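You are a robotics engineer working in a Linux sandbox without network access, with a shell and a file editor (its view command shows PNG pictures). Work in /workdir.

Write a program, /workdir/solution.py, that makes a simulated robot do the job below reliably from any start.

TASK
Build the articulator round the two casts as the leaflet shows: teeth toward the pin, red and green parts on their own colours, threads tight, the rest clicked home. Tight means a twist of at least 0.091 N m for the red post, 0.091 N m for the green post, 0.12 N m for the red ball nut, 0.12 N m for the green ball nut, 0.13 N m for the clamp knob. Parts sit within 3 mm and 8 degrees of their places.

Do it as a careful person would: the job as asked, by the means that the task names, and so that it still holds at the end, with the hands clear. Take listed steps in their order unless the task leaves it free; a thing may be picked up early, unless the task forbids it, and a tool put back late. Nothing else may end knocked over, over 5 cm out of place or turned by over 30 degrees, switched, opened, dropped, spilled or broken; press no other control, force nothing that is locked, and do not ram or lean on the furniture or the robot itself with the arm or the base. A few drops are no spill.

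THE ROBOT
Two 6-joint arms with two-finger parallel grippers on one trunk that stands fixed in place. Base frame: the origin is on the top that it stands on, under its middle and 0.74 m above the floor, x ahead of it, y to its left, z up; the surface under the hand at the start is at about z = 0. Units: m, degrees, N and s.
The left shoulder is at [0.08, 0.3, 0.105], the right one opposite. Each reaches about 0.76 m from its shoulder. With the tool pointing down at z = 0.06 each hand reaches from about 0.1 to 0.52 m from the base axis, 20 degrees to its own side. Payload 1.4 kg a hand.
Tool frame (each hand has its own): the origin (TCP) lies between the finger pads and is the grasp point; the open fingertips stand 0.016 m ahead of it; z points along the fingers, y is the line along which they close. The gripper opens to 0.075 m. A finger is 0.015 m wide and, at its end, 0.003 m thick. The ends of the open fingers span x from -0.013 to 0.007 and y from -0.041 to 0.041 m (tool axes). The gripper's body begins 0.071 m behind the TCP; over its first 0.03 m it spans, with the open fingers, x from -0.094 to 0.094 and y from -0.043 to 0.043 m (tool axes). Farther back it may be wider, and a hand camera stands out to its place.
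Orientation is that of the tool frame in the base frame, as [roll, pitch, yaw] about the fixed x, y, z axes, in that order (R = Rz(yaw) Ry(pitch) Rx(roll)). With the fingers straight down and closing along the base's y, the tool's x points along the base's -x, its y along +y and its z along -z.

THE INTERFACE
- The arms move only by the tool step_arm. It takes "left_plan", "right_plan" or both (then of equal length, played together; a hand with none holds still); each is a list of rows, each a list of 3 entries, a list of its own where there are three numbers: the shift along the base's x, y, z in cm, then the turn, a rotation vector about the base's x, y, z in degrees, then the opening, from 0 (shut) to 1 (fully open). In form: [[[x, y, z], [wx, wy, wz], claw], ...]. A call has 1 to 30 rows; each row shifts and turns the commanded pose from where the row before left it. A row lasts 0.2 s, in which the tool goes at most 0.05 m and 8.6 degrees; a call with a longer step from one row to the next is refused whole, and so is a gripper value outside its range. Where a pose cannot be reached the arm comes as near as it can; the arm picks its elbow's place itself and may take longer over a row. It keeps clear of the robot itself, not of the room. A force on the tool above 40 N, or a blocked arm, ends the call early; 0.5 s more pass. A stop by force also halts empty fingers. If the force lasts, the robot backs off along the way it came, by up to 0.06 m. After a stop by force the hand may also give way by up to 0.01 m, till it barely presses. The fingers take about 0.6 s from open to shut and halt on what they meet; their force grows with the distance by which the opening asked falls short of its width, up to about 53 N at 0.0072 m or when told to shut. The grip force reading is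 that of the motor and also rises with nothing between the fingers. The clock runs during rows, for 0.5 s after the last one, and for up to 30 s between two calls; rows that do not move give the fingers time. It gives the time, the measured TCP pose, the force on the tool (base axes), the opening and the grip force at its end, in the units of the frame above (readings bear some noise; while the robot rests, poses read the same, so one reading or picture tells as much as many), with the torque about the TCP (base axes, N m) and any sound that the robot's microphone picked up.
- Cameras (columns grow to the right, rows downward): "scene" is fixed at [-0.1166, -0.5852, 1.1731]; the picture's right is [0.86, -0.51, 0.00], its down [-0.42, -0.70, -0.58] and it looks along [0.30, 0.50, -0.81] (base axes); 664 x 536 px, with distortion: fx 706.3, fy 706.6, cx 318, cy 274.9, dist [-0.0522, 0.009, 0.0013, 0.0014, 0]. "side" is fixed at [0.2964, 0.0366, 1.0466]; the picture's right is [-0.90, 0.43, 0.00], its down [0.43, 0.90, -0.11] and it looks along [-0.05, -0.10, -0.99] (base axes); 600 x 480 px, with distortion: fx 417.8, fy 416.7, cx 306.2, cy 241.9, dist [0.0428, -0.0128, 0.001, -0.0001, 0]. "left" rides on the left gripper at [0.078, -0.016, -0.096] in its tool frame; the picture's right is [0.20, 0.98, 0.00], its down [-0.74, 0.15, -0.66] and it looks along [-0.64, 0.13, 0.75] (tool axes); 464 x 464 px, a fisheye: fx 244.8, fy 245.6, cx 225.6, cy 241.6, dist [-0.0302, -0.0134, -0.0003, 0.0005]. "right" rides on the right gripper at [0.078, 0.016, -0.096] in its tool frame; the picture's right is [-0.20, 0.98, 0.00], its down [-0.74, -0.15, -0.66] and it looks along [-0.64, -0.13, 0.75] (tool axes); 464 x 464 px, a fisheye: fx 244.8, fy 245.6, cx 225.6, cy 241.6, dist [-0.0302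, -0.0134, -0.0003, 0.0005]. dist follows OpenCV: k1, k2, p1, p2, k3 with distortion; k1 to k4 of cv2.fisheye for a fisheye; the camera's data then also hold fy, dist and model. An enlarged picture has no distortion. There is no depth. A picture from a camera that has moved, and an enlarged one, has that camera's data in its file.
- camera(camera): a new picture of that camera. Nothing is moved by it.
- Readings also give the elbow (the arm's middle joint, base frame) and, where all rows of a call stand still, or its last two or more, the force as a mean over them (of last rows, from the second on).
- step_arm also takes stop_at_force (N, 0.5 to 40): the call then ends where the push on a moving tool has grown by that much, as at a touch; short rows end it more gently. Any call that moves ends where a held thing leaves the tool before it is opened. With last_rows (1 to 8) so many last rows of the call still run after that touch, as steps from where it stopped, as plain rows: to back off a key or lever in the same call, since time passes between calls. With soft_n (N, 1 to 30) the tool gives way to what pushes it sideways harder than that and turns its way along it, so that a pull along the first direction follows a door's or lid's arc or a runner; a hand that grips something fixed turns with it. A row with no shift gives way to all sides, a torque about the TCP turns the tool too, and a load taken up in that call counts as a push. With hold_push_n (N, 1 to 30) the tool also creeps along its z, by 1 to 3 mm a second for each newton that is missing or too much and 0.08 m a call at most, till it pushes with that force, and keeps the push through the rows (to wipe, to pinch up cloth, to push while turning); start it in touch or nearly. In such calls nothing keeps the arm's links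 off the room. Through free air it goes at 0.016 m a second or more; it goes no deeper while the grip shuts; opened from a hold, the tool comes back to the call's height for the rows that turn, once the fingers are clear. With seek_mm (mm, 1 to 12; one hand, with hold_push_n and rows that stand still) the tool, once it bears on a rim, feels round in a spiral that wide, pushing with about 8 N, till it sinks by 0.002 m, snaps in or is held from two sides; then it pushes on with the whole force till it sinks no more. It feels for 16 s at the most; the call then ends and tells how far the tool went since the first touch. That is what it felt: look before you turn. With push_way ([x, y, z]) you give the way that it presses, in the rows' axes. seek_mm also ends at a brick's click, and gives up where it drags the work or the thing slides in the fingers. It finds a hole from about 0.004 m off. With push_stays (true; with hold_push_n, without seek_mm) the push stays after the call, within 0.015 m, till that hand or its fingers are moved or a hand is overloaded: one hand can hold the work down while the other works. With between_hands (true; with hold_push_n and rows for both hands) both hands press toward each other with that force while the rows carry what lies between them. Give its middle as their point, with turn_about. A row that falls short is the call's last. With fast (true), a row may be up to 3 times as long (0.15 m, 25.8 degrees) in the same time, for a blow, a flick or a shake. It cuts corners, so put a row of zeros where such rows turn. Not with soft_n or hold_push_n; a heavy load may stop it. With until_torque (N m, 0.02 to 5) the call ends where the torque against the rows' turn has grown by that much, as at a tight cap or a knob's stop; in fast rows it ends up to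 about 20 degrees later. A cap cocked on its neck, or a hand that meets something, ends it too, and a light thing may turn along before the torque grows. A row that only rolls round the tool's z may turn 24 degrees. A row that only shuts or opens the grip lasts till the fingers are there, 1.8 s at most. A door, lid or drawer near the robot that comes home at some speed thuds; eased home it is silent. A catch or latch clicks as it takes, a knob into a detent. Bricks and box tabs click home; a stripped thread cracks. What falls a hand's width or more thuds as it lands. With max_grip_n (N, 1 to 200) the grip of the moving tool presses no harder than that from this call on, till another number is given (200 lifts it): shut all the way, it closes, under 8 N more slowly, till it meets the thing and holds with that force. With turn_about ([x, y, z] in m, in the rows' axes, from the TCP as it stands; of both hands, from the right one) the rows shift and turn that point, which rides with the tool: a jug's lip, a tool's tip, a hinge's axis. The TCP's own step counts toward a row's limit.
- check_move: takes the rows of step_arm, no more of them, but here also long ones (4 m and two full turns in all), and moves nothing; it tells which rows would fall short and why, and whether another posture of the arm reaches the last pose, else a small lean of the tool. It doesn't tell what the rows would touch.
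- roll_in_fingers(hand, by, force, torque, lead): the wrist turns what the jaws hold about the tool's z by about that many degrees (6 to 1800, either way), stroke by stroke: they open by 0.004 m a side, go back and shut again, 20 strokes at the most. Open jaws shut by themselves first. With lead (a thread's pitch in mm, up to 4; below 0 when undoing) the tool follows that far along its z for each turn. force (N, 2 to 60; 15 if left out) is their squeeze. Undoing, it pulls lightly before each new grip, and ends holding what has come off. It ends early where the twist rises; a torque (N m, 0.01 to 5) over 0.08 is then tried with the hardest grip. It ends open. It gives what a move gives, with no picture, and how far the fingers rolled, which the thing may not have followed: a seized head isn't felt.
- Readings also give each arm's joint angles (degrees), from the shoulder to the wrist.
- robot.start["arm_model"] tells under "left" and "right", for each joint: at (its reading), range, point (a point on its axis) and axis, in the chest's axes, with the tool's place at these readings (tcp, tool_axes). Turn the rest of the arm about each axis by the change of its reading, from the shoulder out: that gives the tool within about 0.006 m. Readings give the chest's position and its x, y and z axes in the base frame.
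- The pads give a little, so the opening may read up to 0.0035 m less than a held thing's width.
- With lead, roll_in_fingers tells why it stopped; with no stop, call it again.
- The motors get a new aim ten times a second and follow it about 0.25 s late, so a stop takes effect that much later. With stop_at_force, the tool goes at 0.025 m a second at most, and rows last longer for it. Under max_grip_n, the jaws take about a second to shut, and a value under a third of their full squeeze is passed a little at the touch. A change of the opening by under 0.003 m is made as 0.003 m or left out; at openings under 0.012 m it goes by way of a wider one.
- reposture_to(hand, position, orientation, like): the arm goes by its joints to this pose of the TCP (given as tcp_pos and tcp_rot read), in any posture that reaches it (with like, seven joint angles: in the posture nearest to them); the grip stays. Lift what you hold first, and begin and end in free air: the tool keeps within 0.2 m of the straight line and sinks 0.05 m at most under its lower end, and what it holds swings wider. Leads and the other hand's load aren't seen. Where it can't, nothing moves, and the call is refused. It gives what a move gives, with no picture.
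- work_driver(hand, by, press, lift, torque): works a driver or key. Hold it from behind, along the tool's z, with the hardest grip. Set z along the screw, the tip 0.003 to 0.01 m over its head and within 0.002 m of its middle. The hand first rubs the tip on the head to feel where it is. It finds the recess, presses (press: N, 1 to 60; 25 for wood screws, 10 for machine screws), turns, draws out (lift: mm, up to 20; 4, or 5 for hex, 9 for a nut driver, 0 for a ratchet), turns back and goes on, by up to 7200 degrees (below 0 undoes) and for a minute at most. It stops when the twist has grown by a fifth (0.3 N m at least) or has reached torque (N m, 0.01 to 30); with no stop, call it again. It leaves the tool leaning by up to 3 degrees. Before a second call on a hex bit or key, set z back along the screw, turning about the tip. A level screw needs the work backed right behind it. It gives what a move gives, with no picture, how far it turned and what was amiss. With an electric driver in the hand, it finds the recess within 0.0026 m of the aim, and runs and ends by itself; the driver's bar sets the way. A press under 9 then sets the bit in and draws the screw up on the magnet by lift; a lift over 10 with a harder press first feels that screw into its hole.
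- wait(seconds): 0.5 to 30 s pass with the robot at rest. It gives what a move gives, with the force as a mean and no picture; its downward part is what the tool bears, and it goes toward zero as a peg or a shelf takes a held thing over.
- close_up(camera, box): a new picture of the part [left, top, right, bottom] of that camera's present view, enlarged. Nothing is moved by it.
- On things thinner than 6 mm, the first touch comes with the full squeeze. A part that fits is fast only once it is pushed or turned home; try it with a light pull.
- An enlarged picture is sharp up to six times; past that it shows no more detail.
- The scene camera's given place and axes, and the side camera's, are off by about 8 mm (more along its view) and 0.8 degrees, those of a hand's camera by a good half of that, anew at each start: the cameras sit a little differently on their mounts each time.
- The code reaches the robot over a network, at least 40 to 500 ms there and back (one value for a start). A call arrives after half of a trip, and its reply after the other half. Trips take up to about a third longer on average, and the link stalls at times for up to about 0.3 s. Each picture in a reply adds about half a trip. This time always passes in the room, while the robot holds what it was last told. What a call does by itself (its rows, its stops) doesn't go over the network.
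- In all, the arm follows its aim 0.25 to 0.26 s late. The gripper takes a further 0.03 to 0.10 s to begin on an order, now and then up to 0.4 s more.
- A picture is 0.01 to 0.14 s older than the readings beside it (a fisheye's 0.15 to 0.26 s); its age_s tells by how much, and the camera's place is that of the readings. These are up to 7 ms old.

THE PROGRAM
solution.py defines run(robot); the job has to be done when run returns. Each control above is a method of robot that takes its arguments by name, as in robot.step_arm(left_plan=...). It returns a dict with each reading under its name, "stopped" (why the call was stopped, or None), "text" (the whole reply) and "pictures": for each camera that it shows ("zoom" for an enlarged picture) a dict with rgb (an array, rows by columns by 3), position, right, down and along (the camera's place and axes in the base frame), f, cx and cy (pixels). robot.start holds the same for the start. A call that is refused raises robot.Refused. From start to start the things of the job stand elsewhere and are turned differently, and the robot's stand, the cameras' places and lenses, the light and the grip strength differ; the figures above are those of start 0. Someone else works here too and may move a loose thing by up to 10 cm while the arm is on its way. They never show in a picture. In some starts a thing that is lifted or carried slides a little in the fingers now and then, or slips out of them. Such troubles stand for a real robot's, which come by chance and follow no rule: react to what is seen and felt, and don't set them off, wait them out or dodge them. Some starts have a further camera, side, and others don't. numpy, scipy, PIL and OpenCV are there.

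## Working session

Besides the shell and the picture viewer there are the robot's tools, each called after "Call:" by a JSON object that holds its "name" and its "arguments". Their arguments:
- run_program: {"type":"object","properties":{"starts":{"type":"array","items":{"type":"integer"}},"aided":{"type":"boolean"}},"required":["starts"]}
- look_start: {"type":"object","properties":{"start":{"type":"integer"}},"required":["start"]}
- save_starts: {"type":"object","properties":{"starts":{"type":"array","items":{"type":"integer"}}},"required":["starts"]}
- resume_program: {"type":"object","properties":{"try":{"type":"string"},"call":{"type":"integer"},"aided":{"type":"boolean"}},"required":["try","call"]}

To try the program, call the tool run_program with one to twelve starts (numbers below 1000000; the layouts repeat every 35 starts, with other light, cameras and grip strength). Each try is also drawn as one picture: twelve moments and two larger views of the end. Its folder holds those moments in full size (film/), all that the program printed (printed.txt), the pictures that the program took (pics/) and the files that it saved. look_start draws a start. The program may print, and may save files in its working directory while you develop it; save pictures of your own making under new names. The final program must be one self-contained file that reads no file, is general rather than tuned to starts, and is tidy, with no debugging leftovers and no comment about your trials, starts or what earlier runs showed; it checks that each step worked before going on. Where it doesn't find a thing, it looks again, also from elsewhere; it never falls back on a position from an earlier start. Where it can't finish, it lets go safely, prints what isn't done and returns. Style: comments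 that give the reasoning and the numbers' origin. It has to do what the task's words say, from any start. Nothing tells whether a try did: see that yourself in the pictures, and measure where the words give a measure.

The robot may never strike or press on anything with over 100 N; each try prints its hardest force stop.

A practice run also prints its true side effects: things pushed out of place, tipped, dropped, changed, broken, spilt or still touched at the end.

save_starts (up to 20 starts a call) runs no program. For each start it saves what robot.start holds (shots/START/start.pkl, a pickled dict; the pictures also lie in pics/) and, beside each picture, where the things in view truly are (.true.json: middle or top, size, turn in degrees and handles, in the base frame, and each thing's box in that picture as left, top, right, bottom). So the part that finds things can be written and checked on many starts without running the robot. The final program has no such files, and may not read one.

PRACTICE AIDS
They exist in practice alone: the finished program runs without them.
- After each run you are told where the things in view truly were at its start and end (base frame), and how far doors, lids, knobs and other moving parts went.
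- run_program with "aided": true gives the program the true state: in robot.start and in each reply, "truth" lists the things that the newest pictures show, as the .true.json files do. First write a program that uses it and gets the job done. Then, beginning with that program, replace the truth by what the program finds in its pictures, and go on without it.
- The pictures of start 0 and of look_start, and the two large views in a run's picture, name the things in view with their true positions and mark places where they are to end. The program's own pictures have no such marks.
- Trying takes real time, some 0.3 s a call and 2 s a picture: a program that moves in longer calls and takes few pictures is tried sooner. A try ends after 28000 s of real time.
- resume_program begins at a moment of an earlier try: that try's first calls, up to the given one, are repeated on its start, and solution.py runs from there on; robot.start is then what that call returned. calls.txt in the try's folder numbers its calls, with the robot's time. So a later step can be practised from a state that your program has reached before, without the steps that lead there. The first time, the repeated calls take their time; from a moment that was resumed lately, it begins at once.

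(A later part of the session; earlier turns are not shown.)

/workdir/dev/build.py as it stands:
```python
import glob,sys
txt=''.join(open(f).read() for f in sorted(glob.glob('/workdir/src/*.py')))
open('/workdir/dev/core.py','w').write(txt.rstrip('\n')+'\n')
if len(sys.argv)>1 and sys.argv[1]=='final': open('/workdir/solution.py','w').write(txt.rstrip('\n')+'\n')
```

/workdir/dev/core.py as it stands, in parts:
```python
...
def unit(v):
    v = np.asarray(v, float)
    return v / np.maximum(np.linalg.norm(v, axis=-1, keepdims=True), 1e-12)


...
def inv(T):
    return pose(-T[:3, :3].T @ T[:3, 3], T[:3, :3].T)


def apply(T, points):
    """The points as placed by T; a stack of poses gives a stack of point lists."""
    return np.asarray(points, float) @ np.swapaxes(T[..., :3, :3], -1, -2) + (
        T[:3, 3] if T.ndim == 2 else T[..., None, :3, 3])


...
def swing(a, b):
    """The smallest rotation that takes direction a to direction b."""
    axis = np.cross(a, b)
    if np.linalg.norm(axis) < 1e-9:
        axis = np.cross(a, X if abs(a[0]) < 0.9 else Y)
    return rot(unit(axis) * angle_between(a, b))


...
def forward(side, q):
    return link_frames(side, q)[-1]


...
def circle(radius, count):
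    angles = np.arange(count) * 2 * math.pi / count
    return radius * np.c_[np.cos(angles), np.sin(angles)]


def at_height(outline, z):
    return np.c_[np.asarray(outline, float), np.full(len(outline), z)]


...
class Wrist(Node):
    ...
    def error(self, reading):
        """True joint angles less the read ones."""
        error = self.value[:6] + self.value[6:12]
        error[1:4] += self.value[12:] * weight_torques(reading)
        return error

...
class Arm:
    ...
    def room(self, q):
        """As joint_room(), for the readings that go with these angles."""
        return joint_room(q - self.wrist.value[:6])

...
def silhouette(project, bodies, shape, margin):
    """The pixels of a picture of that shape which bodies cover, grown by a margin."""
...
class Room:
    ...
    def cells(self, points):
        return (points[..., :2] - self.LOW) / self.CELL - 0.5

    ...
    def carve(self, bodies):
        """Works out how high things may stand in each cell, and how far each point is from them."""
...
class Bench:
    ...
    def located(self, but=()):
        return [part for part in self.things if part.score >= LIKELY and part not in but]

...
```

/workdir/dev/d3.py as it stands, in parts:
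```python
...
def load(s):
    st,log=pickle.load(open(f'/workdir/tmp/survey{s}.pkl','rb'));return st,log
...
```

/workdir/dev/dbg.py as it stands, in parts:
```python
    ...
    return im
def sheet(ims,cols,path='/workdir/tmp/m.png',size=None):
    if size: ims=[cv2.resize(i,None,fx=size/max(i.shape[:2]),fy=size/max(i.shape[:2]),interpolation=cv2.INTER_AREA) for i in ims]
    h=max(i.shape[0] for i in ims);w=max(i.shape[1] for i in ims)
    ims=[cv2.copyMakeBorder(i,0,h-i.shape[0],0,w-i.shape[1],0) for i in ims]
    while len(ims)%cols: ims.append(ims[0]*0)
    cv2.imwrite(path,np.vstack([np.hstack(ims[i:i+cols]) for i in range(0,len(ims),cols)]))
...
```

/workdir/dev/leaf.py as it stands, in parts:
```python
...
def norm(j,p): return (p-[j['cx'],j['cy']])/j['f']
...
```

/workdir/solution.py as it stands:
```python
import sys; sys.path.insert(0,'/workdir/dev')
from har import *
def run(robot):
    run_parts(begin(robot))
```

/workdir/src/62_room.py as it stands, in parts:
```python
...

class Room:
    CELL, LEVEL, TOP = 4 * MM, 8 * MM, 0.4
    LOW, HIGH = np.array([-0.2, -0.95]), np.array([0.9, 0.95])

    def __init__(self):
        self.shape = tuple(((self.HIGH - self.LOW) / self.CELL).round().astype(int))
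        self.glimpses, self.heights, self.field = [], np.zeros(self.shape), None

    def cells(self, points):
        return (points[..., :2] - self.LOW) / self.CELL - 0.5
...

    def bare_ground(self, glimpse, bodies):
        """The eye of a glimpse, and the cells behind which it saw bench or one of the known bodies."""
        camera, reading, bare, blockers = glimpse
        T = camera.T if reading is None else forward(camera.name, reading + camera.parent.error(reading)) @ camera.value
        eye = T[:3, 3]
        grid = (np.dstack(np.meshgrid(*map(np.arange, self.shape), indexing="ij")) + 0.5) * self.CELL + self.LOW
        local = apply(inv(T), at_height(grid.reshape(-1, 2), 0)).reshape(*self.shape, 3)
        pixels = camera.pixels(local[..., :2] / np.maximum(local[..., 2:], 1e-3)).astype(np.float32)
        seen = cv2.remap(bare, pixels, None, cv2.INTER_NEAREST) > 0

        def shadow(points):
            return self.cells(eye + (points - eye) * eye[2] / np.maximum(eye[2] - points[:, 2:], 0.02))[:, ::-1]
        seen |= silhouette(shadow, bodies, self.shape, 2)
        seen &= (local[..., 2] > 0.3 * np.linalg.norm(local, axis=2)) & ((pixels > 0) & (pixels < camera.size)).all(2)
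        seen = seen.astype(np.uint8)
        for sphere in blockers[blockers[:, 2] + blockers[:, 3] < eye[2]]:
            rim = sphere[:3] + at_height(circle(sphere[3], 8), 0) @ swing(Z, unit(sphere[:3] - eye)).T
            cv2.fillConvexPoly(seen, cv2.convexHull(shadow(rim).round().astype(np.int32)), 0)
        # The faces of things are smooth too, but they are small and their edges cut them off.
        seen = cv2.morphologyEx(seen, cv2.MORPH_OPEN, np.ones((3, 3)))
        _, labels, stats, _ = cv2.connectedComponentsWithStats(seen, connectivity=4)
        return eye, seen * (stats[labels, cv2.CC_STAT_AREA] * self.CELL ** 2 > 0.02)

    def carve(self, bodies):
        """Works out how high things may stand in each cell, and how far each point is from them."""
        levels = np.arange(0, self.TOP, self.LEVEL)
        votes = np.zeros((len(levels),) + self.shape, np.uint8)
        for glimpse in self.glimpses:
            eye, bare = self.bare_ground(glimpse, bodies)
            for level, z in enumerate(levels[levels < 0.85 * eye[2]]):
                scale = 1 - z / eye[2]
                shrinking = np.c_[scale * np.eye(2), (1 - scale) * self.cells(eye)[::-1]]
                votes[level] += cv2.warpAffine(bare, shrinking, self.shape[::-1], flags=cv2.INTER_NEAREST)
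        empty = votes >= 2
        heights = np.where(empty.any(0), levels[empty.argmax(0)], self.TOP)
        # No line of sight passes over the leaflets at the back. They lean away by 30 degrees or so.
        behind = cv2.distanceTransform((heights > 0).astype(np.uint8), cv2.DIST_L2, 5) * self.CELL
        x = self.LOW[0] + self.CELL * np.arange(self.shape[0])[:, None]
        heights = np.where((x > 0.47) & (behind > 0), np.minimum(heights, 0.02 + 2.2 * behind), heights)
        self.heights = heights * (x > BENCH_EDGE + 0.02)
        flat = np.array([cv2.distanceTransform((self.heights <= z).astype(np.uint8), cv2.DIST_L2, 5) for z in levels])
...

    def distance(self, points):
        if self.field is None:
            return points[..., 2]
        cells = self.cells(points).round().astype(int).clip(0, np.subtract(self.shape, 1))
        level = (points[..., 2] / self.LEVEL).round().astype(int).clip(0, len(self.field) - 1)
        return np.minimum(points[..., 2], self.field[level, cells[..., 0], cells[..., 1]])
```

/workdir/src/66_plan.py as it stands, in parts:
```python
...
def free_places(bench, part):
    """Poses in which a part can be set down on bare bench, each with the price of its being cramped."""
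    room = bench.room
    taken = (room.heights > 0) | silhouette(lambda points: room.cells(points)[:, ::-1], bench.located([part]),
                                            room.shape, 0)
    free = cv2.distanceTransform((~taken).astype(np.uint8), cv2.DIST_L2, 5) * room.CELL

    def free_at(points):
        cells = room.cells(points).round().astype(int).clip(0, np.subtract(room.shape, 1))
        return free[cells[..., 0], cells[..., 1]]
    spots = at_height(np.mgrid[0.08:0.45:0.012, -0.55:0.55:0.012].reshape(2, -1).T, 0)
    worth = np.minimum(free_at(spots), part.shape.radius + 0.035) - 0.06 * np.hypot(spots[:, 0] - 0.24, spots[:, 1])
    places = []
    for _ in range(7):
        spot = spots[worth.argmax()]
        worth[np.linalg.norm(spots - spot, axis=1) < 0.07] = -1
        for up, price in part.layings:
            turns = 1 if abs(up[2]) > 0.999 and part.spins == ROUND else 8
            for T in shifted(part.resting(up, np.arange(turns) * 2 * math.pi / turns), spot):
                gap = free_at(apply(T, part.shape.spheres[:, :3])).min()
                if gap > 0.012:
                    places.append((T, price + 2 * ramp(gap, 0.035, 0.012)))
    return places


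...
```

View /workdir/start0/pics/000_scene.png

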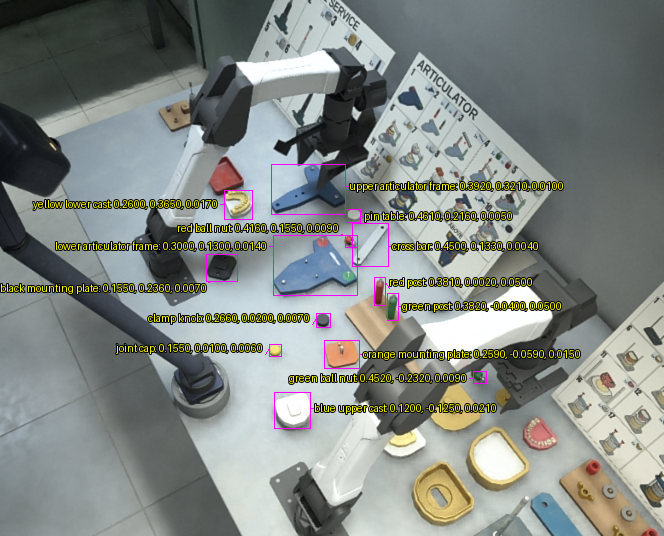

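View /workdir/tmp/leaf.png

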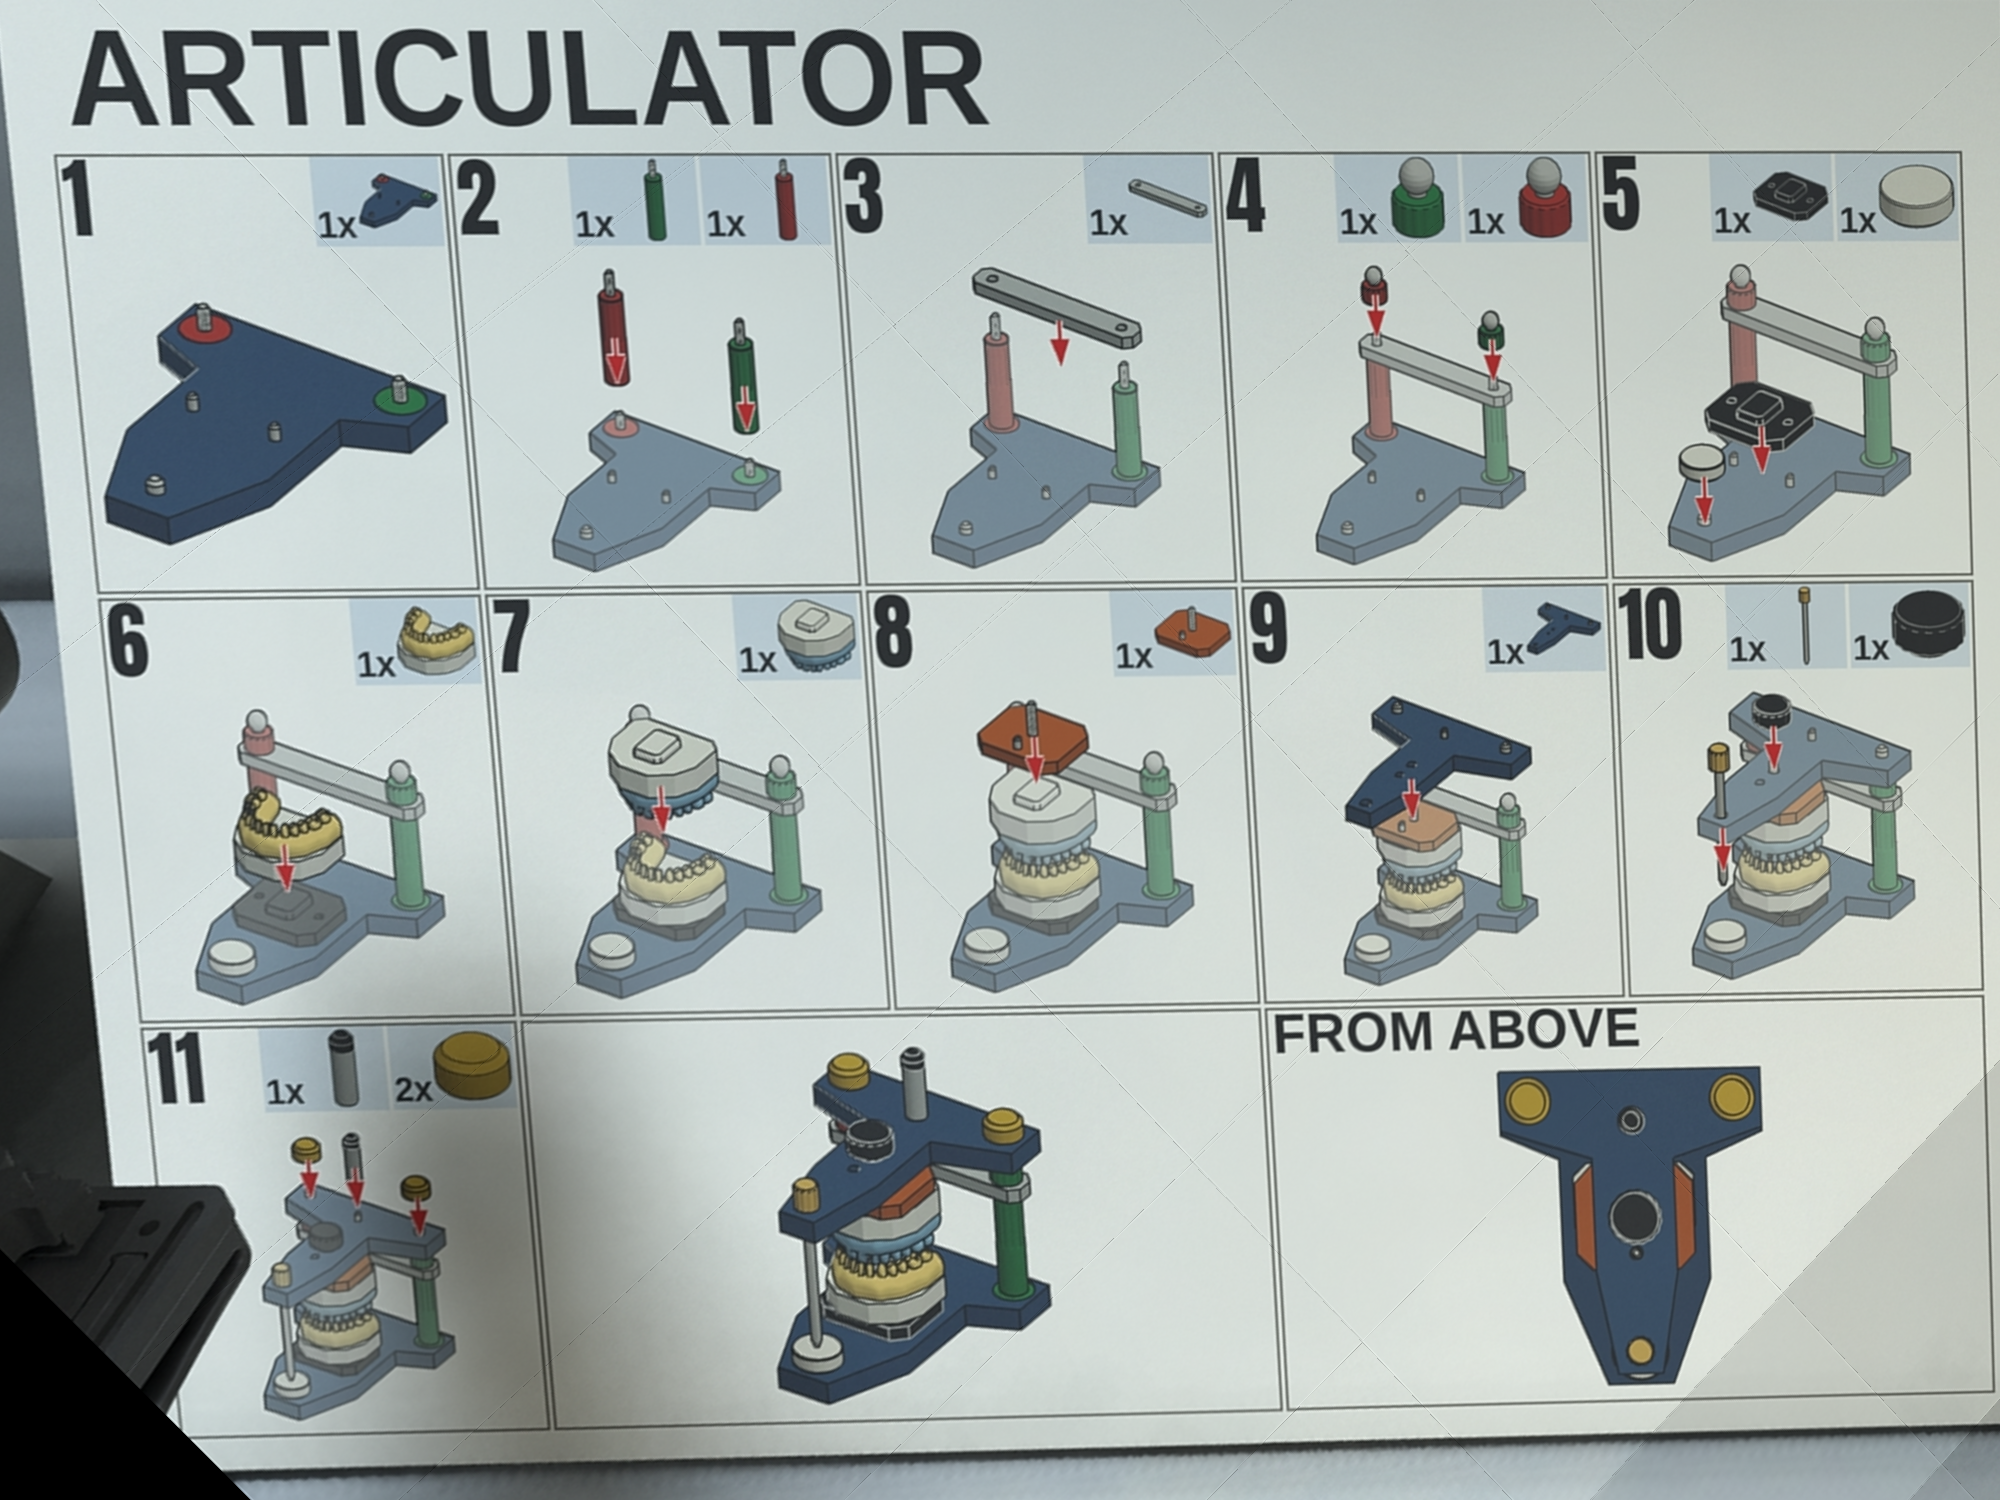

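```bash
cd /workdir && cat dev/d3.py dev/tru.py dev/ov.py dev/p1.py; ls tmp/*.pkl; ls runs/018_start20; tail -50 runs/018_start20/log.txt | cut -c1-200
```

```text
from tru import *
class Fake:
    def __init__(s,st): s.start=st
def load(s):
    st,log=pickle.load(open(f'/workdir/tmp/survey{s}.pkl','rb'));return st,log
def setarm(a,l): a.belief.move_arm(a.wrist,inverse(a.side,picture_pose(l)@inv(a.camera.given)))
def report(B,th):
    o=[];F=[t for t in th if tname(t)=='lower frame'][0];off=apply(B.frame.T,B.frame.shape.middle)-F['centre'] if B.frame.score else np.zeros(3)
    for p in B.things:
        if p.score<LIKELY: o.append(p.name+' MISS');continue
        m=apply(p.T,p.shape.middle);d=[(m-off*(1,1,0)-t['centre'])*1000 for t in th if tname(t)==p.name];d=min(d,key=np.linalg.norm) if d else np.zeros(3)
        if np.linalg.norm(d[:2])>15 or abs(d[2])>4.5 or p.score<SURE: o.append('%s %.2f%s'%(p.name,p.score,' %s'%d.round().astype(int) if np.linalg.norm(d[:2])>15 or abs(d[2])>4.5 else ''))
    return 'off%s '%(off*1000).round().astype(int)+'; '.join(o)
def go(s,fixed=('side','scene'),trace=False):
    st,log=load(s);th=shot_truth(s);B=Bench(Fake(st));cams={c.name:c for c in B.fixed+[a.camera for a in B.arms]};arms={a.side:a for a in B.arms};t0=time.process_time()
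    def view(l):
        c=cams[l['cam']]
        if l['cam'] in arms: setarm(arms[l['cam']],l)
        v=View(cv2.imdecode(l['png'],1),l['f'],(l['cx'],l['cy']),c,c.neutral);v.blockers=B.blockers(c);return v
    def park(a): a.belief.move_arm(a.wrist,a.parking)
    if trace:
        obs=B.observe
        def observe(v,g,*a,**k):
            c=v.T;r=obs(v,g,*a,**k);print('   ',v.camera.name,getattr(g[0],'name','f'),'%.2f'%(r or 0),'adm' if 'least' in k else '',(difference(v.T,c)/([MM]*3+[DEG]*3)).round(1),'z%.0f'%(g[0].T[2,3]/MM));return r
        B.observe=observe
    for l in log:
        if l['tag']=='fingers': B.observe(view(l),arms[l['cam']].fingers);park(arms[l['cam']])
    def order(L): return sorted(L,key=lambda l:np.linalg.norm((l['at']-[.3,0,0])*[1.5,1,1]))
    for name in list(fixed)+['left','right']:
        L=[l for l in log if l['tag']=='tile' and l['cam']==name]
        for l in order(L):
            v=view(l);B.recheck(v);B.search(v,l['at'],B.missing())
        for l in log:
            if l['tag']=='whole' and l['cam']==name:
                if name in arms: setarm(arms[name],l)
                B.robot=type('R',(),{'camera':lambda s,camera:{'pictures':{camera:{'rgb':cv2.imdecode(l['png'],1)}}}})();B.glimpse(cams[name]);B.robot=None
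        if name in arms: park(arms[name])
        if name=='right' and os.environ.get('SC'):
            for l in log:
                if l['tag']=='tile':
                    v=view(l)
                    if l['cam'] in arms: B.observe(v,[p for p in B.located() if v.shows(v.project(p.T[:3,3]))] or B.located()[:1],least=.45)
                    for p in B.located():
                        if v.shows(v.project(apply(p.T,p.shape.hull))).all():
                            f,c=fit(B.belief,v,[p],B.bodies(),5,False)[0];cm=colour_match(v,p,B.bodies([p]));B.belief.reject()
                            if c>14: open('/workdir/tmp/sc.txt','a').write('%s,%s,%s,%.2f,%.2f\n'%(s,l['cam'],p.name,f/c,cm))
                    if l['cam'] in arms: park(arms[l['cam']])
        if trace or name=='right': print(s,name,'%.0fs'%(time.process_time()-t0),report(B,th),flush=True)
    for c in cams.values(): c.robot=None
    for a in B.arms: a.robot=None
    pickle.dump(B,open(f'/workdir/tmp/bench{s}.pkl','wb'));return B
if __name__=='__main__':
    for s in sys.argv[2:]: go(int(s),[c for c in sys.argv[1].split(',') if c in('side','scene')],'t' in sys.argv[1].split(','))
import os
os.environ.setdefault('OMP_NUM_THREADS','1');os.environ.setdefault('OPENBLAS_NUM_THREADS','1')
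import sys,json,glob,time; sys.path.insert(0,'/workdir/dev')
from dbg import *
NAME={'lower articulator frame':'lower frame','black mounting plate':'black plate','yellow lower cast':'lower cast','blue upper cast':'upper cast','orange mounting plate':'orange plate','upper articulator frame':'upper frame'}
def tname(t): return NAME.get(t['name'],t['name'])
def shot_truth(s):
    th={}
    for f in glob.glob(f'/workdir/shots/{s}/pics/*.true.json'):
        for t in json.load(open(f))['things']: th[(t['name'],tuple(t['centre']))]=t
    return list(th.values())
def tpose(t,part,lean_yaw=None):
    sh=part.shape;tl=t['tilt']
    up=leaning(tl) if tl>3 else Z
    T=part.resting(up,[t['yaw']*DEG+(0 if lean_yaw is None else lean_yaw)])[0]
    T[:2,3]+=t['centre'][:2];T[2,3]+=max(0,t['foot_top_z'][0]);return T
import sys,cv2,numpy as np
from dbg import sheet
run=sys.argv[1];n=[int(x) for x in sys.argv[2:]]
sheet([cv2.imread(f'/workdir/runs/{run}/ov/{i:04d}.jpg') for i in n],min(len(n),3 if len(n)<7 else 4),size=464 if len(n)<7 else 350)
# offline planner check on true layouts
from tru import *
class Fake:
    def __init__(s,st): s.start=st
def make(s):
    st=pickle.load(open(f'/workdir/shots/{s}/start.pkl','rb'));B=Bench(Fake(st));th=shot_truth(s)
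    for t in th:
        c=[p for p in B.parts if p.name==tname(t) and p.score==0]
        if c: c[0].value=tpose(t,c[0]);c[0].score=1;B.belief.add(c[0],[1e-3]*6)
    P={p.name:p for p in B.parts}
    if P['red post'].score and P['green post'].score:
        g=(P['guide pin'] if P['guide pin'].score else P['green post']).T[:3,3]-P['red post'].T[:3,3];B.rack.value=pose([*P['red post'].T[:2,3],0],rot(Z*math.atan2(g[1],g[0])));B.rack.score=1
    B.room.heights[:]=0;x=B.room.LOW[0]+B.room.CELL*np.arange(B.room.shape[0]);B.room.heights[(x>.49)|(x<.12)]=.1
    for a in B.arms: B.belief.move_arm(a.wrist,a.parking)
    B.frame.home=True
    return B
def desc(m,part):
    T=part.T@m.take
    return '%s%s t%.0f>%.0f'%(m.arm.side[0].upper(),'' if m.final else '*',angle_between(T[:3,2],-Z)/DEG,angle_between(m.place[:3,2],-Z)/DEG)
if __name__=='__main__':
  for s in map(int,sys.argv[1:]):
    B=make(s);o=[];t0=time.time()
    for p in B.parts[1:]:
        w=[]
        for k in range(4 if p.score else 0):
            m=plan_move(B,p,seat_of(p))
            if m is None: w.append('NONE');break
            w.append(desc(m,p))
            if m.final: break
            p.value=m.place@inv(m.take)
        p.score=1;B.settle(p,0)
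        if p.thread:
            try: a,_,T=plan_strokes(B,p);w.append('%s%d/%.0f'%(a.side[0],5*len(T)-5,angle_between(T[0,:3,2],-Z)/DEG))
            except Setback: w.append('NOSTROKE')
        o.append(p.name.replace('ball ','')+' '+','.join(w))
    print(s,'%.0fs'%(time.time()-t0),' | '.join(o),flush=True)
tmp/bench0.pkl
tmp/bench13.pkl
tmp/bench20.pkl
tmp/bench22.pkl
tmp/bench23.pkl
tmp/bench27.pkl
tmp/bench3.pkl
tmp/bench31.pkl
tmp/bench6.pkl
tmp/bench8.pkl
tmp/cal1.pkl
tmp/cal2.pkl
tmp/ds.pkl
tmp/survey0.pkl
tmp/survey13.pkl
tmp/survey20.pkl
tmp/survey22.pkl
tmp/survey23.pkl
tmp/survey27.pkl
tmp/survey3.pkl
tmp/survey31.pkl
tmp/survey6.pkl
tmp/survey8.pkl
calls.txt
ck_01.pkl
ck_02.pkl
film
film.png
log.txt
ov
pics
printed.txt
solution.py
 488.7   see#141 ri lower frame 0.74 su0.2 d[-0.1 0.1 0.0] 0.1 
 490.1   see#142 ri red post 0.59 su0.4 d[0.9 0.2 0.3] 0.2 
 490.1   see#143 ri lower frame 0.75 su0.4 d[0.1 0.0 -0.1] 0.1 
 490.1  close_in = J2 -0.53 rest [0.1 0.1 -0.0] tilt 1.4 p[282.3 13.0 62.7] F[5.0 8.0 0.8] Mz0.01 w30.8
 491.9  sink = p[282.2 13.2 63.5] F[-1.7 -4.5 -3.4] Mz0.01 w30.8
 500.0  follow = p[283.4 11.9 61.7] F[7.2 5.9 7.5] Mz0.21 w14.7
 506.1   see#144 ri red post 0.63 su0.3 d[0.6 -0.1 -0.0] 0.1 
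 506.1   see#145 ri lower frame 0.74 su0.2 d[0.1 -0.0 -0.1] 0.1 
 507.6   see#146 ri red post 0.64 su0.3 d[-0.4 -0.5 0.0] 0.1 
 507.6   see#147 ri lower frame 0.74 su0.1 d[-0.0 0.1 0.0] 0.0 
 509.0   see#148 ri red post 0.64 su0.3 d[0.3 0.2 0.4] 0.1 
 509.0   see#149 ri lower frame 0.75 su0.2 d[0.0 -0.1 0.0] 0.1 
 510.4   see#150 ri red post 0.64 su0.1 d[-0.1 -0.1 -0.1] 0.0 
 510.4   see#151 ri lower frame 0.75 su0.2 d[-0.1 0.1 0.0] 0.1 
 511.8   see#152 ri red post 0.63 su0.1 d[0.3 -0.1 0.1] 0.1 
 511.8   see#153 ri lower frame 0.74 su0.4 d[0.1 -0.2 -0.0] 0.2 
 511.8  close_in = J2 -0.72 rest [-1.3 -1.2 0.4] tilt 1.3 p[283.8 14.1 61.0] F[6.4 8.4 1.4] Mz-0.08 w30.8
 513.6  sink = p[284.6 15.4 63.5] F[-0.4 -0.7 -1.5] Mz0.02 w30.8
 517.3    >> stopped in row 5 (right hand): the torque grew by the amount asked; the commanded pose is now the measured one
 517.3  follow = p[283.2 17.6 63.1] F[4.7 7.5 4.8] Mz-0.24 w14.7
 522.1 see#154 ri red post 0.62 su1.3 d[0.6 2.0 0.3] 0.3 
 522.1 see#155 ri lower frame 0.19 su1.2 d[0.3 0.3 -0.2] 0.1 REJ
 522.1 TRUE red post rel [-49.6 55.4 56.0] yaw -84 tilt 0 z [16.0 95.0] frame [214.0 -2.0] -113.0
 522.1 settle red post seen [-49.2 56.3 18.3] tilt 0.9
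 522.1 CHECKPOINT 02 call 424 cpu 97
 522.1 ===== green post
 522.1 plan green post right final=True tilt 23>23 take[-4.8 4.4 34.3] q[  7  31  88  78 -16  44]>[ 36  32  85  83 -12  32] 1.1s
 522.1 FAIL Traceback (most recent call last):
  File "/workdir/dev/har.py", line 114, in run_parts
    try: job.install(p)
         ~~~~~~~~~~~^^^
  File "/workdir/dev/core.py", line 2188, in install
    move = self.fetch(part)
  File "/workdir/dev/core.py", line 2180, in fetch
    if self.approach(move, part):
       ~~~~~~~~~~~~~^^^^^^^^^^^^
  File "/workdir/dev/core.py", line 1973, in approach
    self.travel(arm, self.above(arm, part, part.T @ move.take))
    ~~~~~~~~~~~^^^^^^^^^^^^^^^^^^^^^^^^^^^^^^^^^^^^^^^^^^^^^^^^
  File "/workdir/dev/har.py", line 47, in g
    try: r=f(*a,**k)
           ~^^^^^^^^
  File "/workdir/dev/core.py", line 1927, in travel
    self.go(arm, plan_route(self.bench, arm, q))
                 ~~~~~~~~~~^^^^^^^^^^^^^^^^^^^^
  File "/workdir/dev/core.py", line 1856, in plan_route
    raise Setback("there is no free way for the arm")
core.Setback: there is no free way for the arm

 522.1 END cpu 99
```

```bash
cd /workdir && cat dev/dbg.py && cat > dev/rm1.py <<'E'
from tru import *
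def show(B,s):
    R=B.room;h=R.heights
    im=cv2.applyColorMap(np.clip(h/0.2*255,0,255).astype(np.uint8),cv2.COLORMAP_JET);im[h==0]=255
    m=silhouette(lambda p:R.cells(p)[:,::-1],B.located(),R.shape,0);im[m]=im[m]//2
    im=im[::-1,::-1][45:250,50:425];im=cv2.resize(im,None,fx=2,fy=2,interpolation=cv2.INTER_NEAREST)
    cv2.putText(im,str(s),(5,20),0,.7,(0,0,0),2);return im
if __name__=='__main__':
    ims=[]
    for s in sys.argv[1:]:
        B=pickle.load(open(f'/workdir/tmp/bench{s}.pkl','rb'));t=time.time();B.room.carve(B.located());print(s,len(B.room.glimpses),'%.1f'%(time.time()-t));ims.append(show(B,s))
    if len(ims)%2: ims.append(ims[0]*0)
    cv2.imwrite('/workdir/tmp/m.png',np.vstack([np.hstack(ims[i:i+2]) for i in range(0,len(ims),2)]))
E
cd dev && python3 rm1.py 0 20 3 6
```

```text
from core import *
import pickle,core
np.set_printoptions(precision=2,suppress=True,linewidth=200)
DQ={'left':np.array([-1.1,-0.3,1.2,-2.3,-0.8,4.0])*DEG,'right':np.array([-0.45,0.3,1.2,-0.1,1.1,2.7])*DEG}
def mkview(p,cam=None,neutral=None):
    return View(p['rgb'],p['f'],(p['cx'],p['cy']),cam or Node(picture_pose(p)),neutral_colour(p['rgb']) if neutral is None else neutral)
def overlay(view,sought,others=(),scale=2,text=None):
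    im=cv2.resize(np.clip(255*(view.image.clip(0,255)/255)**0.8,0,255).astype(np.uint8)[...,::-1],None,fx=scale,fy=scale,interpolation=cv2.INTER_CUBIC)
    bodies=list(sought)+[b for b in others if b not in sought]
    for b in sought:
        e=Edges(view,b,bodies,4.0);e.measure(3)
        if not len(e.points): continue
        tr=e.misses(2.0)[2]
        for p,t,pl in zip(e.pixels,tr,e.plain):
            c=(0,255,0) if t>0.4 else ((0,0,255) if pl else (0,200,255))
            cv2.circle(im,tuple(int(round(x*8)) for x in (p+0.5)*scale-0.5),8,c,-1,cv2.LINE_AA,3)
    if text: cv2.putText(im,text,(3,16),0,0.55,(0,0,0),3);cv2.putText(im,text,(3,16),0,0.55,(255,255,255),1)
    return im
def sheet(ims,cols,path='/workdir/tmp/m.png',size=None):
    if size: ims=[cv2.resize(i,None,fx=size/max(i.shape[:2]),fy=size/max(i.shape[:2]),interpolation=cv2.INTER_AREA) for i in ims]
    h=max(i.shape[0] for i in ims);w=max(i.shape[1] for i in ims)
    ims=[cv2.copyMakeBorder(i,0,h-i.shape[0],0,w-i.shape[1],0) for i in ims]
    while len(ims)%cols: ims.append(ims[0]*0)
    cv2.imwrite(path,np.vstack([np.hstack(ims[i:i+cols]) for i in range(0,len(ims),cols)]))
def nominal_mount(side):
    g=1 if side=='right' else -1
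    u,_,v=np.linalg.svd(np.array([[-g*0.2029,0.9792,0],[-0.7385,-g*0.1531,-0.6567],[-0.643,-g*0.1332,0.7542]]).T)
    return pose([0.0783,g*0.0162,-0.0963],u@v)
0 32 1.4
20 32 1.2
3 32 1.2
6 32 1.2
```

View /workdir/tmp/m.png

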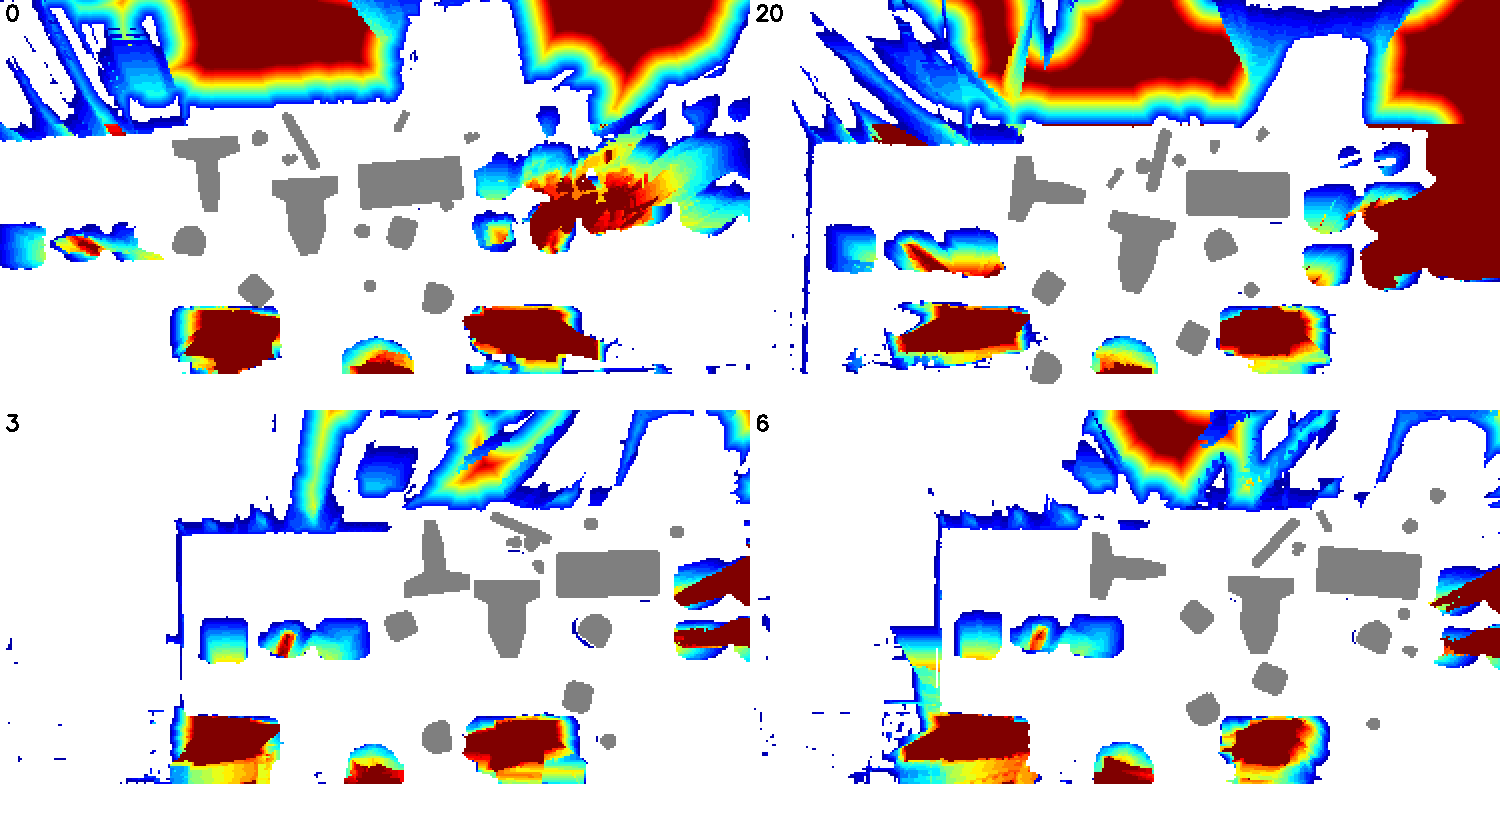

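```bash
cd /workdir && python3 - <<'E'
import re
s=open('src/62_room.py').read()
a=s.index('    def bare_ground');b=s.index('    def distance')
new='''    def bare_ground(self, glimpse, bodies):
        """The eye of a glimpse, the cells in its view, and those where it saw bench or a known body."""
        camera, reading, bare, blockers = glimpse
        T = camera.T if reading is None else forward(camera.name, reading + camera.parent.error(reading)) @ camera.value
        eye = T[:3, 3]
        local = apply(inv(T), at_height(self.grid.reshape(-1, 2), 0)).reshape(*self.shape, 3)
        pixels = camera.pixels(local[..., :2] / np.maximum(local[..., 2:], 1e-3)).astype(np.float32)

        def shadow(points):
            return self.cells(eye + (points - eye) * eye[2] / np.maximum(eye[2] - points[:, 2:], 0.02))[:, ::-1]
        shown = (local[..., 2] > 0.3 * np.linalg.norm(local, axis=2)) & ((pixels > 0) & (pixels < camera.size)).all(2)
        shown = shown.astype(np.uint8)
        for sphere in blockers[blockers[:, 2] + blockers[:, 3] < eye[2]]:
            rim = sphere[:3] + at_height(circle(sphere[3], 8), 0) @ swing(Z, unit(sphere[:3] - eye)).T
            cv2.fillConvexPoly(shown, cv2.convexHull(shadow(rim).round().astype(np.int32)), 0)
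        seen = shown & (cv2.remap(bare, pixels, None, cv2.INTER_NEAREST) | silhouette(shadow, bodies, self.shape, 2))
        return eye, shown, wide_parts(seen, 0.02 / self.CELL ** 2)

    def carve(self, bodies):
        """Works out how high things may stand in each cell."""
        grounds = [self.bare_ground(glimpse, bodies) for glimpse in self.glimpses]
        shown, seen = (sum(ground[k].astype(float) for ground in grounds) for k in (1, 2))
        # The blank parts of a leaflet look like bench too, but in another place from each eye.
        floor = wide_parts((seen >= np.maximum(0.4 * shown, 1)).astype(np.uint8), 0.1 / self.CELL ** 2)
        votes = np.zeros((len(self.levels),) + self.shape, np.uint8)
        for eye, _, bare in grounds:
            for level, z in enumerate(self.levels[self.levels < 0.85 * eye[2]]):
                scale = 1 - z / eye[2]
                shrinking = np.c_[scale * np.eye(2), (1 - scale) * self.cells(eye)[::-1]]
                votes[level] += cv2.warpAffine(bare & floor, shrinking, self.shape[::-1], flags=cv2.INTER_NEAREST)
        empty = votes >= 2
        heights = np.where(empty.any(0), self.levels[empty.argmax(0)], self.TOP)
        self.floor, self.frac = floor, seen / np.maximum(shown, 1)
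        self.heights = heights
        self.spread()

    def spread(self):
        """Works out how far each point is from all that may stand on the bench."""
        flat = np.array([cv2.distanceTransform((self.heights <= z).astype(np.uint8), cv2.DIST_L2, 5) for z in self.levels])
        squares = (np.minimum(flat, 25) * self.CELL) ** 2
        for level in range(len(flat) - 1, 0, -1):
            for drop in range(2, min(level, 12) + 1):
                np.minimum(squares[level], squares[level - drop] + ((drop - 1) * self.LEVEL) ** 2, out=squares[level])
            np.minimum(squares[level], squares[level - 1], out=squares[level])
        self.field = np.sqrt(squares).astype(np.float16)

'''
s=s[:a]+new+s[b:]
s=s.replace('''class Room:
''','''def wide_parts(mask, area):
    """The faces of things are smooth too, but they are small and their edges cut them off."""
    mask = cv2.morphologyEx(mask, cv2.MORPH_OPEN, np.ones((3, 3)))
    _, labels, stats, _ = cv2.connectedComponentsWithStats(mask, connectivity=4)
    return mask * (stats[labels, cv2.CC_STAT_AREA] > area)


class Room:
''')
s=s.replace('''        self.shape = tuple(((self.HIGH - self.LOW) / self.CELL).round().astype(int))
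''','''        self.shape = tuple(((self.HIGH - self.LOW) / self.CELL).round().astype(int))
        self.grid = (np.dstack(np.indices(self.shape)) + 0.5) * self.CELL + self.LOW
        self.levels = np.arange(0, self.TOP, self.LEVEL)
''')
open('src/62_room.py','w').write(s)
s=open('dev/rm1.py').read()
s=s.replace("t=time.time();","t=time.time();g=B.room.glimpses;B.room=Room();B.room.glimpses=g;")
s=s.replace("ims.append(show(B,s))","ims.append(show(B,s))\n        if os.environ.get('FR'): ims.append(cv2.resize(np.dstack([B.room.frac*255,B.room.frac*255,B.room.floor*255.]).astype(np.uint8)[::-1,::-1][45:250,50:425],None,fx=2,fy=2,interpolation=0))")
open('dev/rm1.py','w').write(s)
E
python3 dev/build.py && cd dev && FR=1 python3 rm1.py 0 3 13
```

```text
0 32 1.4
3 32 1.2
13 32 1.3
```

View /workdir/tmp/m.png

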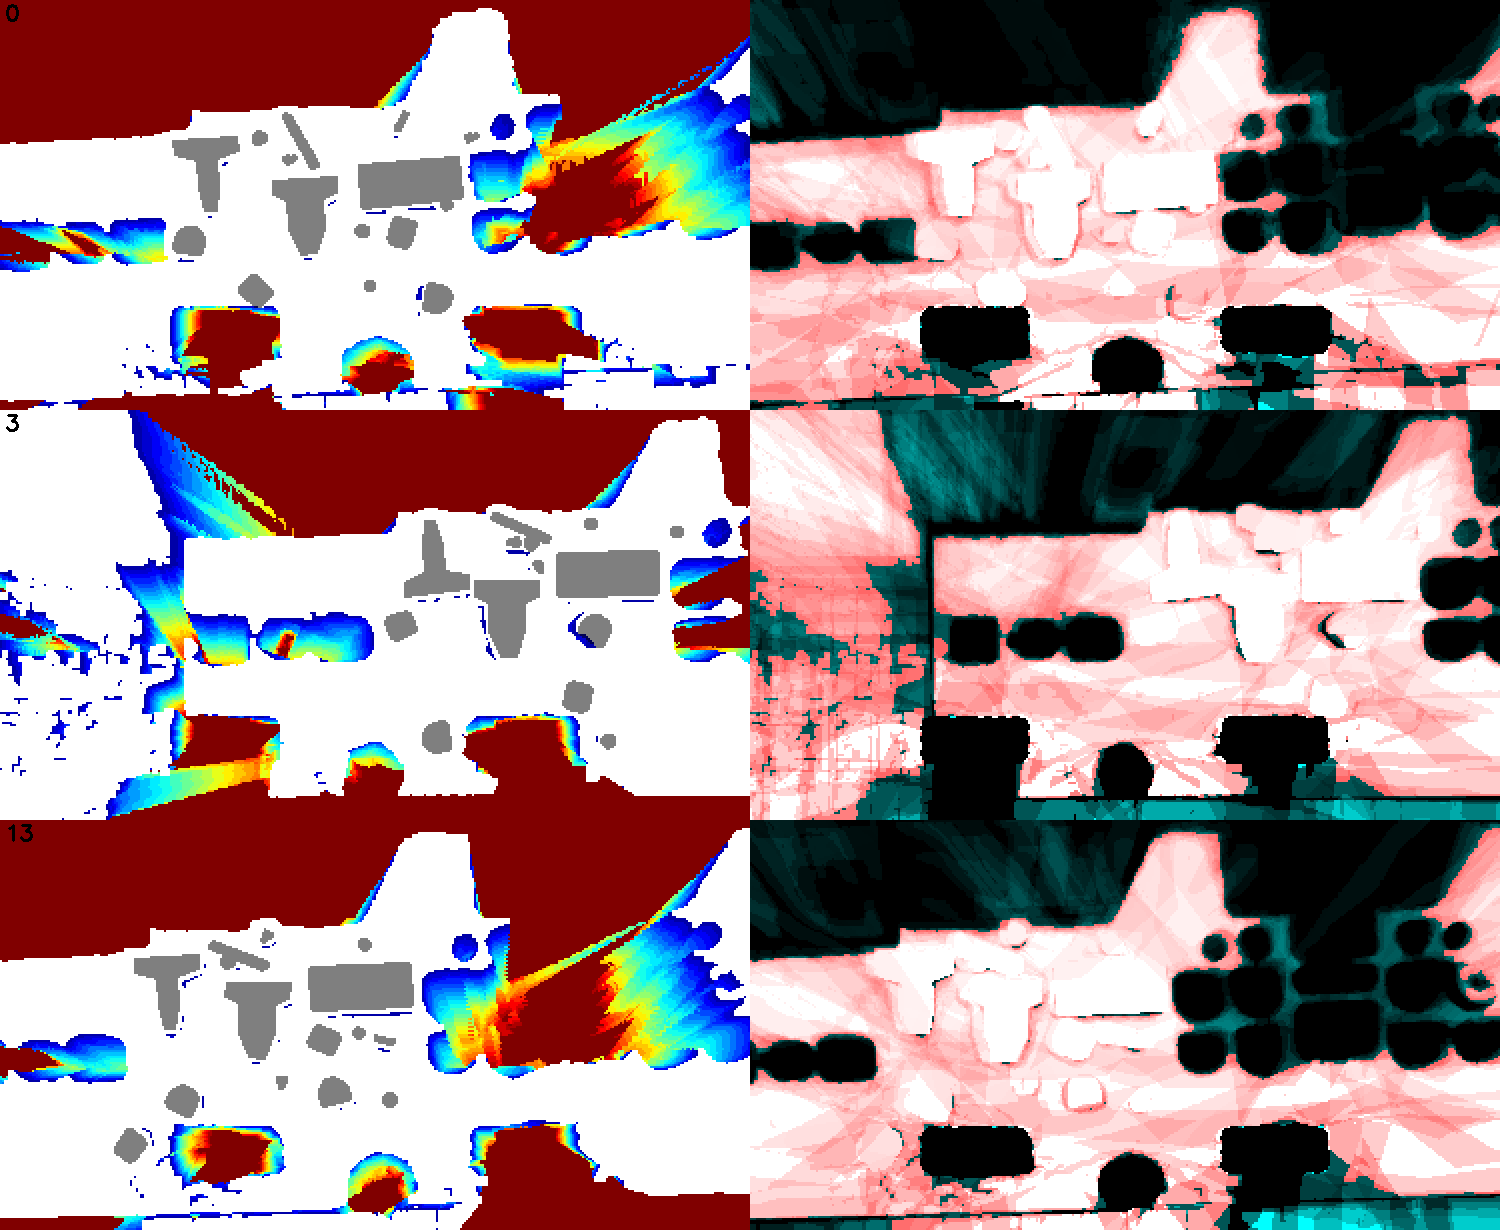

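```bash
cd /workdir && python3 - <<'E'
s=open('src/62_room.py').read()
a=s.index('        self.floor, self.frac');b=s.index('    def spread')
s=s[:a]+'''        # Slivers are the shadows of known parts.
        self.taken = cv2.morphologyEx(np.uint8(heights > 0), cv2.MORPH_OPEN, np.ones((3, 3))) > 0
        x, y = np.moveaxis(self.grid, -1, 0)
        # No line of sight passes over the leaflets at the back. They lean away by 30 degrees or so.
        hidden = np.array([~floor[row:row + 30].any(0) for row in range(self.shape[0])]) & (x > 0.37)
        foot = x[hidden.argmax(0), 0]
        heights = np.where(hidden.any(0) & (x >= foot), np.minimum(heights, 0.012 + 2.2 * (x - foot)), heights)
        # Nor does any pass over the robot's own stand, which has a shape of its own.
        stand = (x < 0) | (np.hypot(x, y) < 0.09) | (x < 0.125) & (np.abs(np.abs(y) - 0.3) < 0.125)
        self.heights = np.where(x < 0.125, np.minimum(heights, 0.03), heights) * (self.taken & ~stand)
        self.spread()

    def forget(self, body):
        """What stood in this place turns out to be a part."""
        known = silhouette(lambda points: self.cells(points)[:, ::-1], [body], self.shape, 3) & (self.heights < 0.06)
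        if self.field is not None and self.heights[known].any():
            self.heights[known], self.taken[known] = 0, False
            self.spread()

'''+s[b:]
s=s.replace("self.glimpses, self.heights, self.field = [], np.zeros(self.shape), None","self.glimpses, self.heights, self.taken, self.field = [], np.zeros(self.shape), np.zeros(self.shape, bool), None")
open('src/62_room.py','w').write(s)
s=open('src/66_plan.py').read()
s=s.replace('''    taken = (room.heights > 0) | silhouette(lambda points: room.cells(points)[:, ::-1], bench.located([part]),
                                            room.shape, 0)''','''    taken = room.taken | silhouette(lambda points: room.cells(points)[:, ::-1], bench.located([part]), room.shape, 0)''')
open('src/66_plan.py','w').write(s)
E
python3 dev/build.py && cd dev && python3 rm1.py 0 20 6 22 23 27 31 8
```

```text
0 32 1.3
20 32 1.2
6 32 1.2
22 31 1.2
23 31 1.2
27 31 1.2
31 31 1.2
8 31 1.2
```

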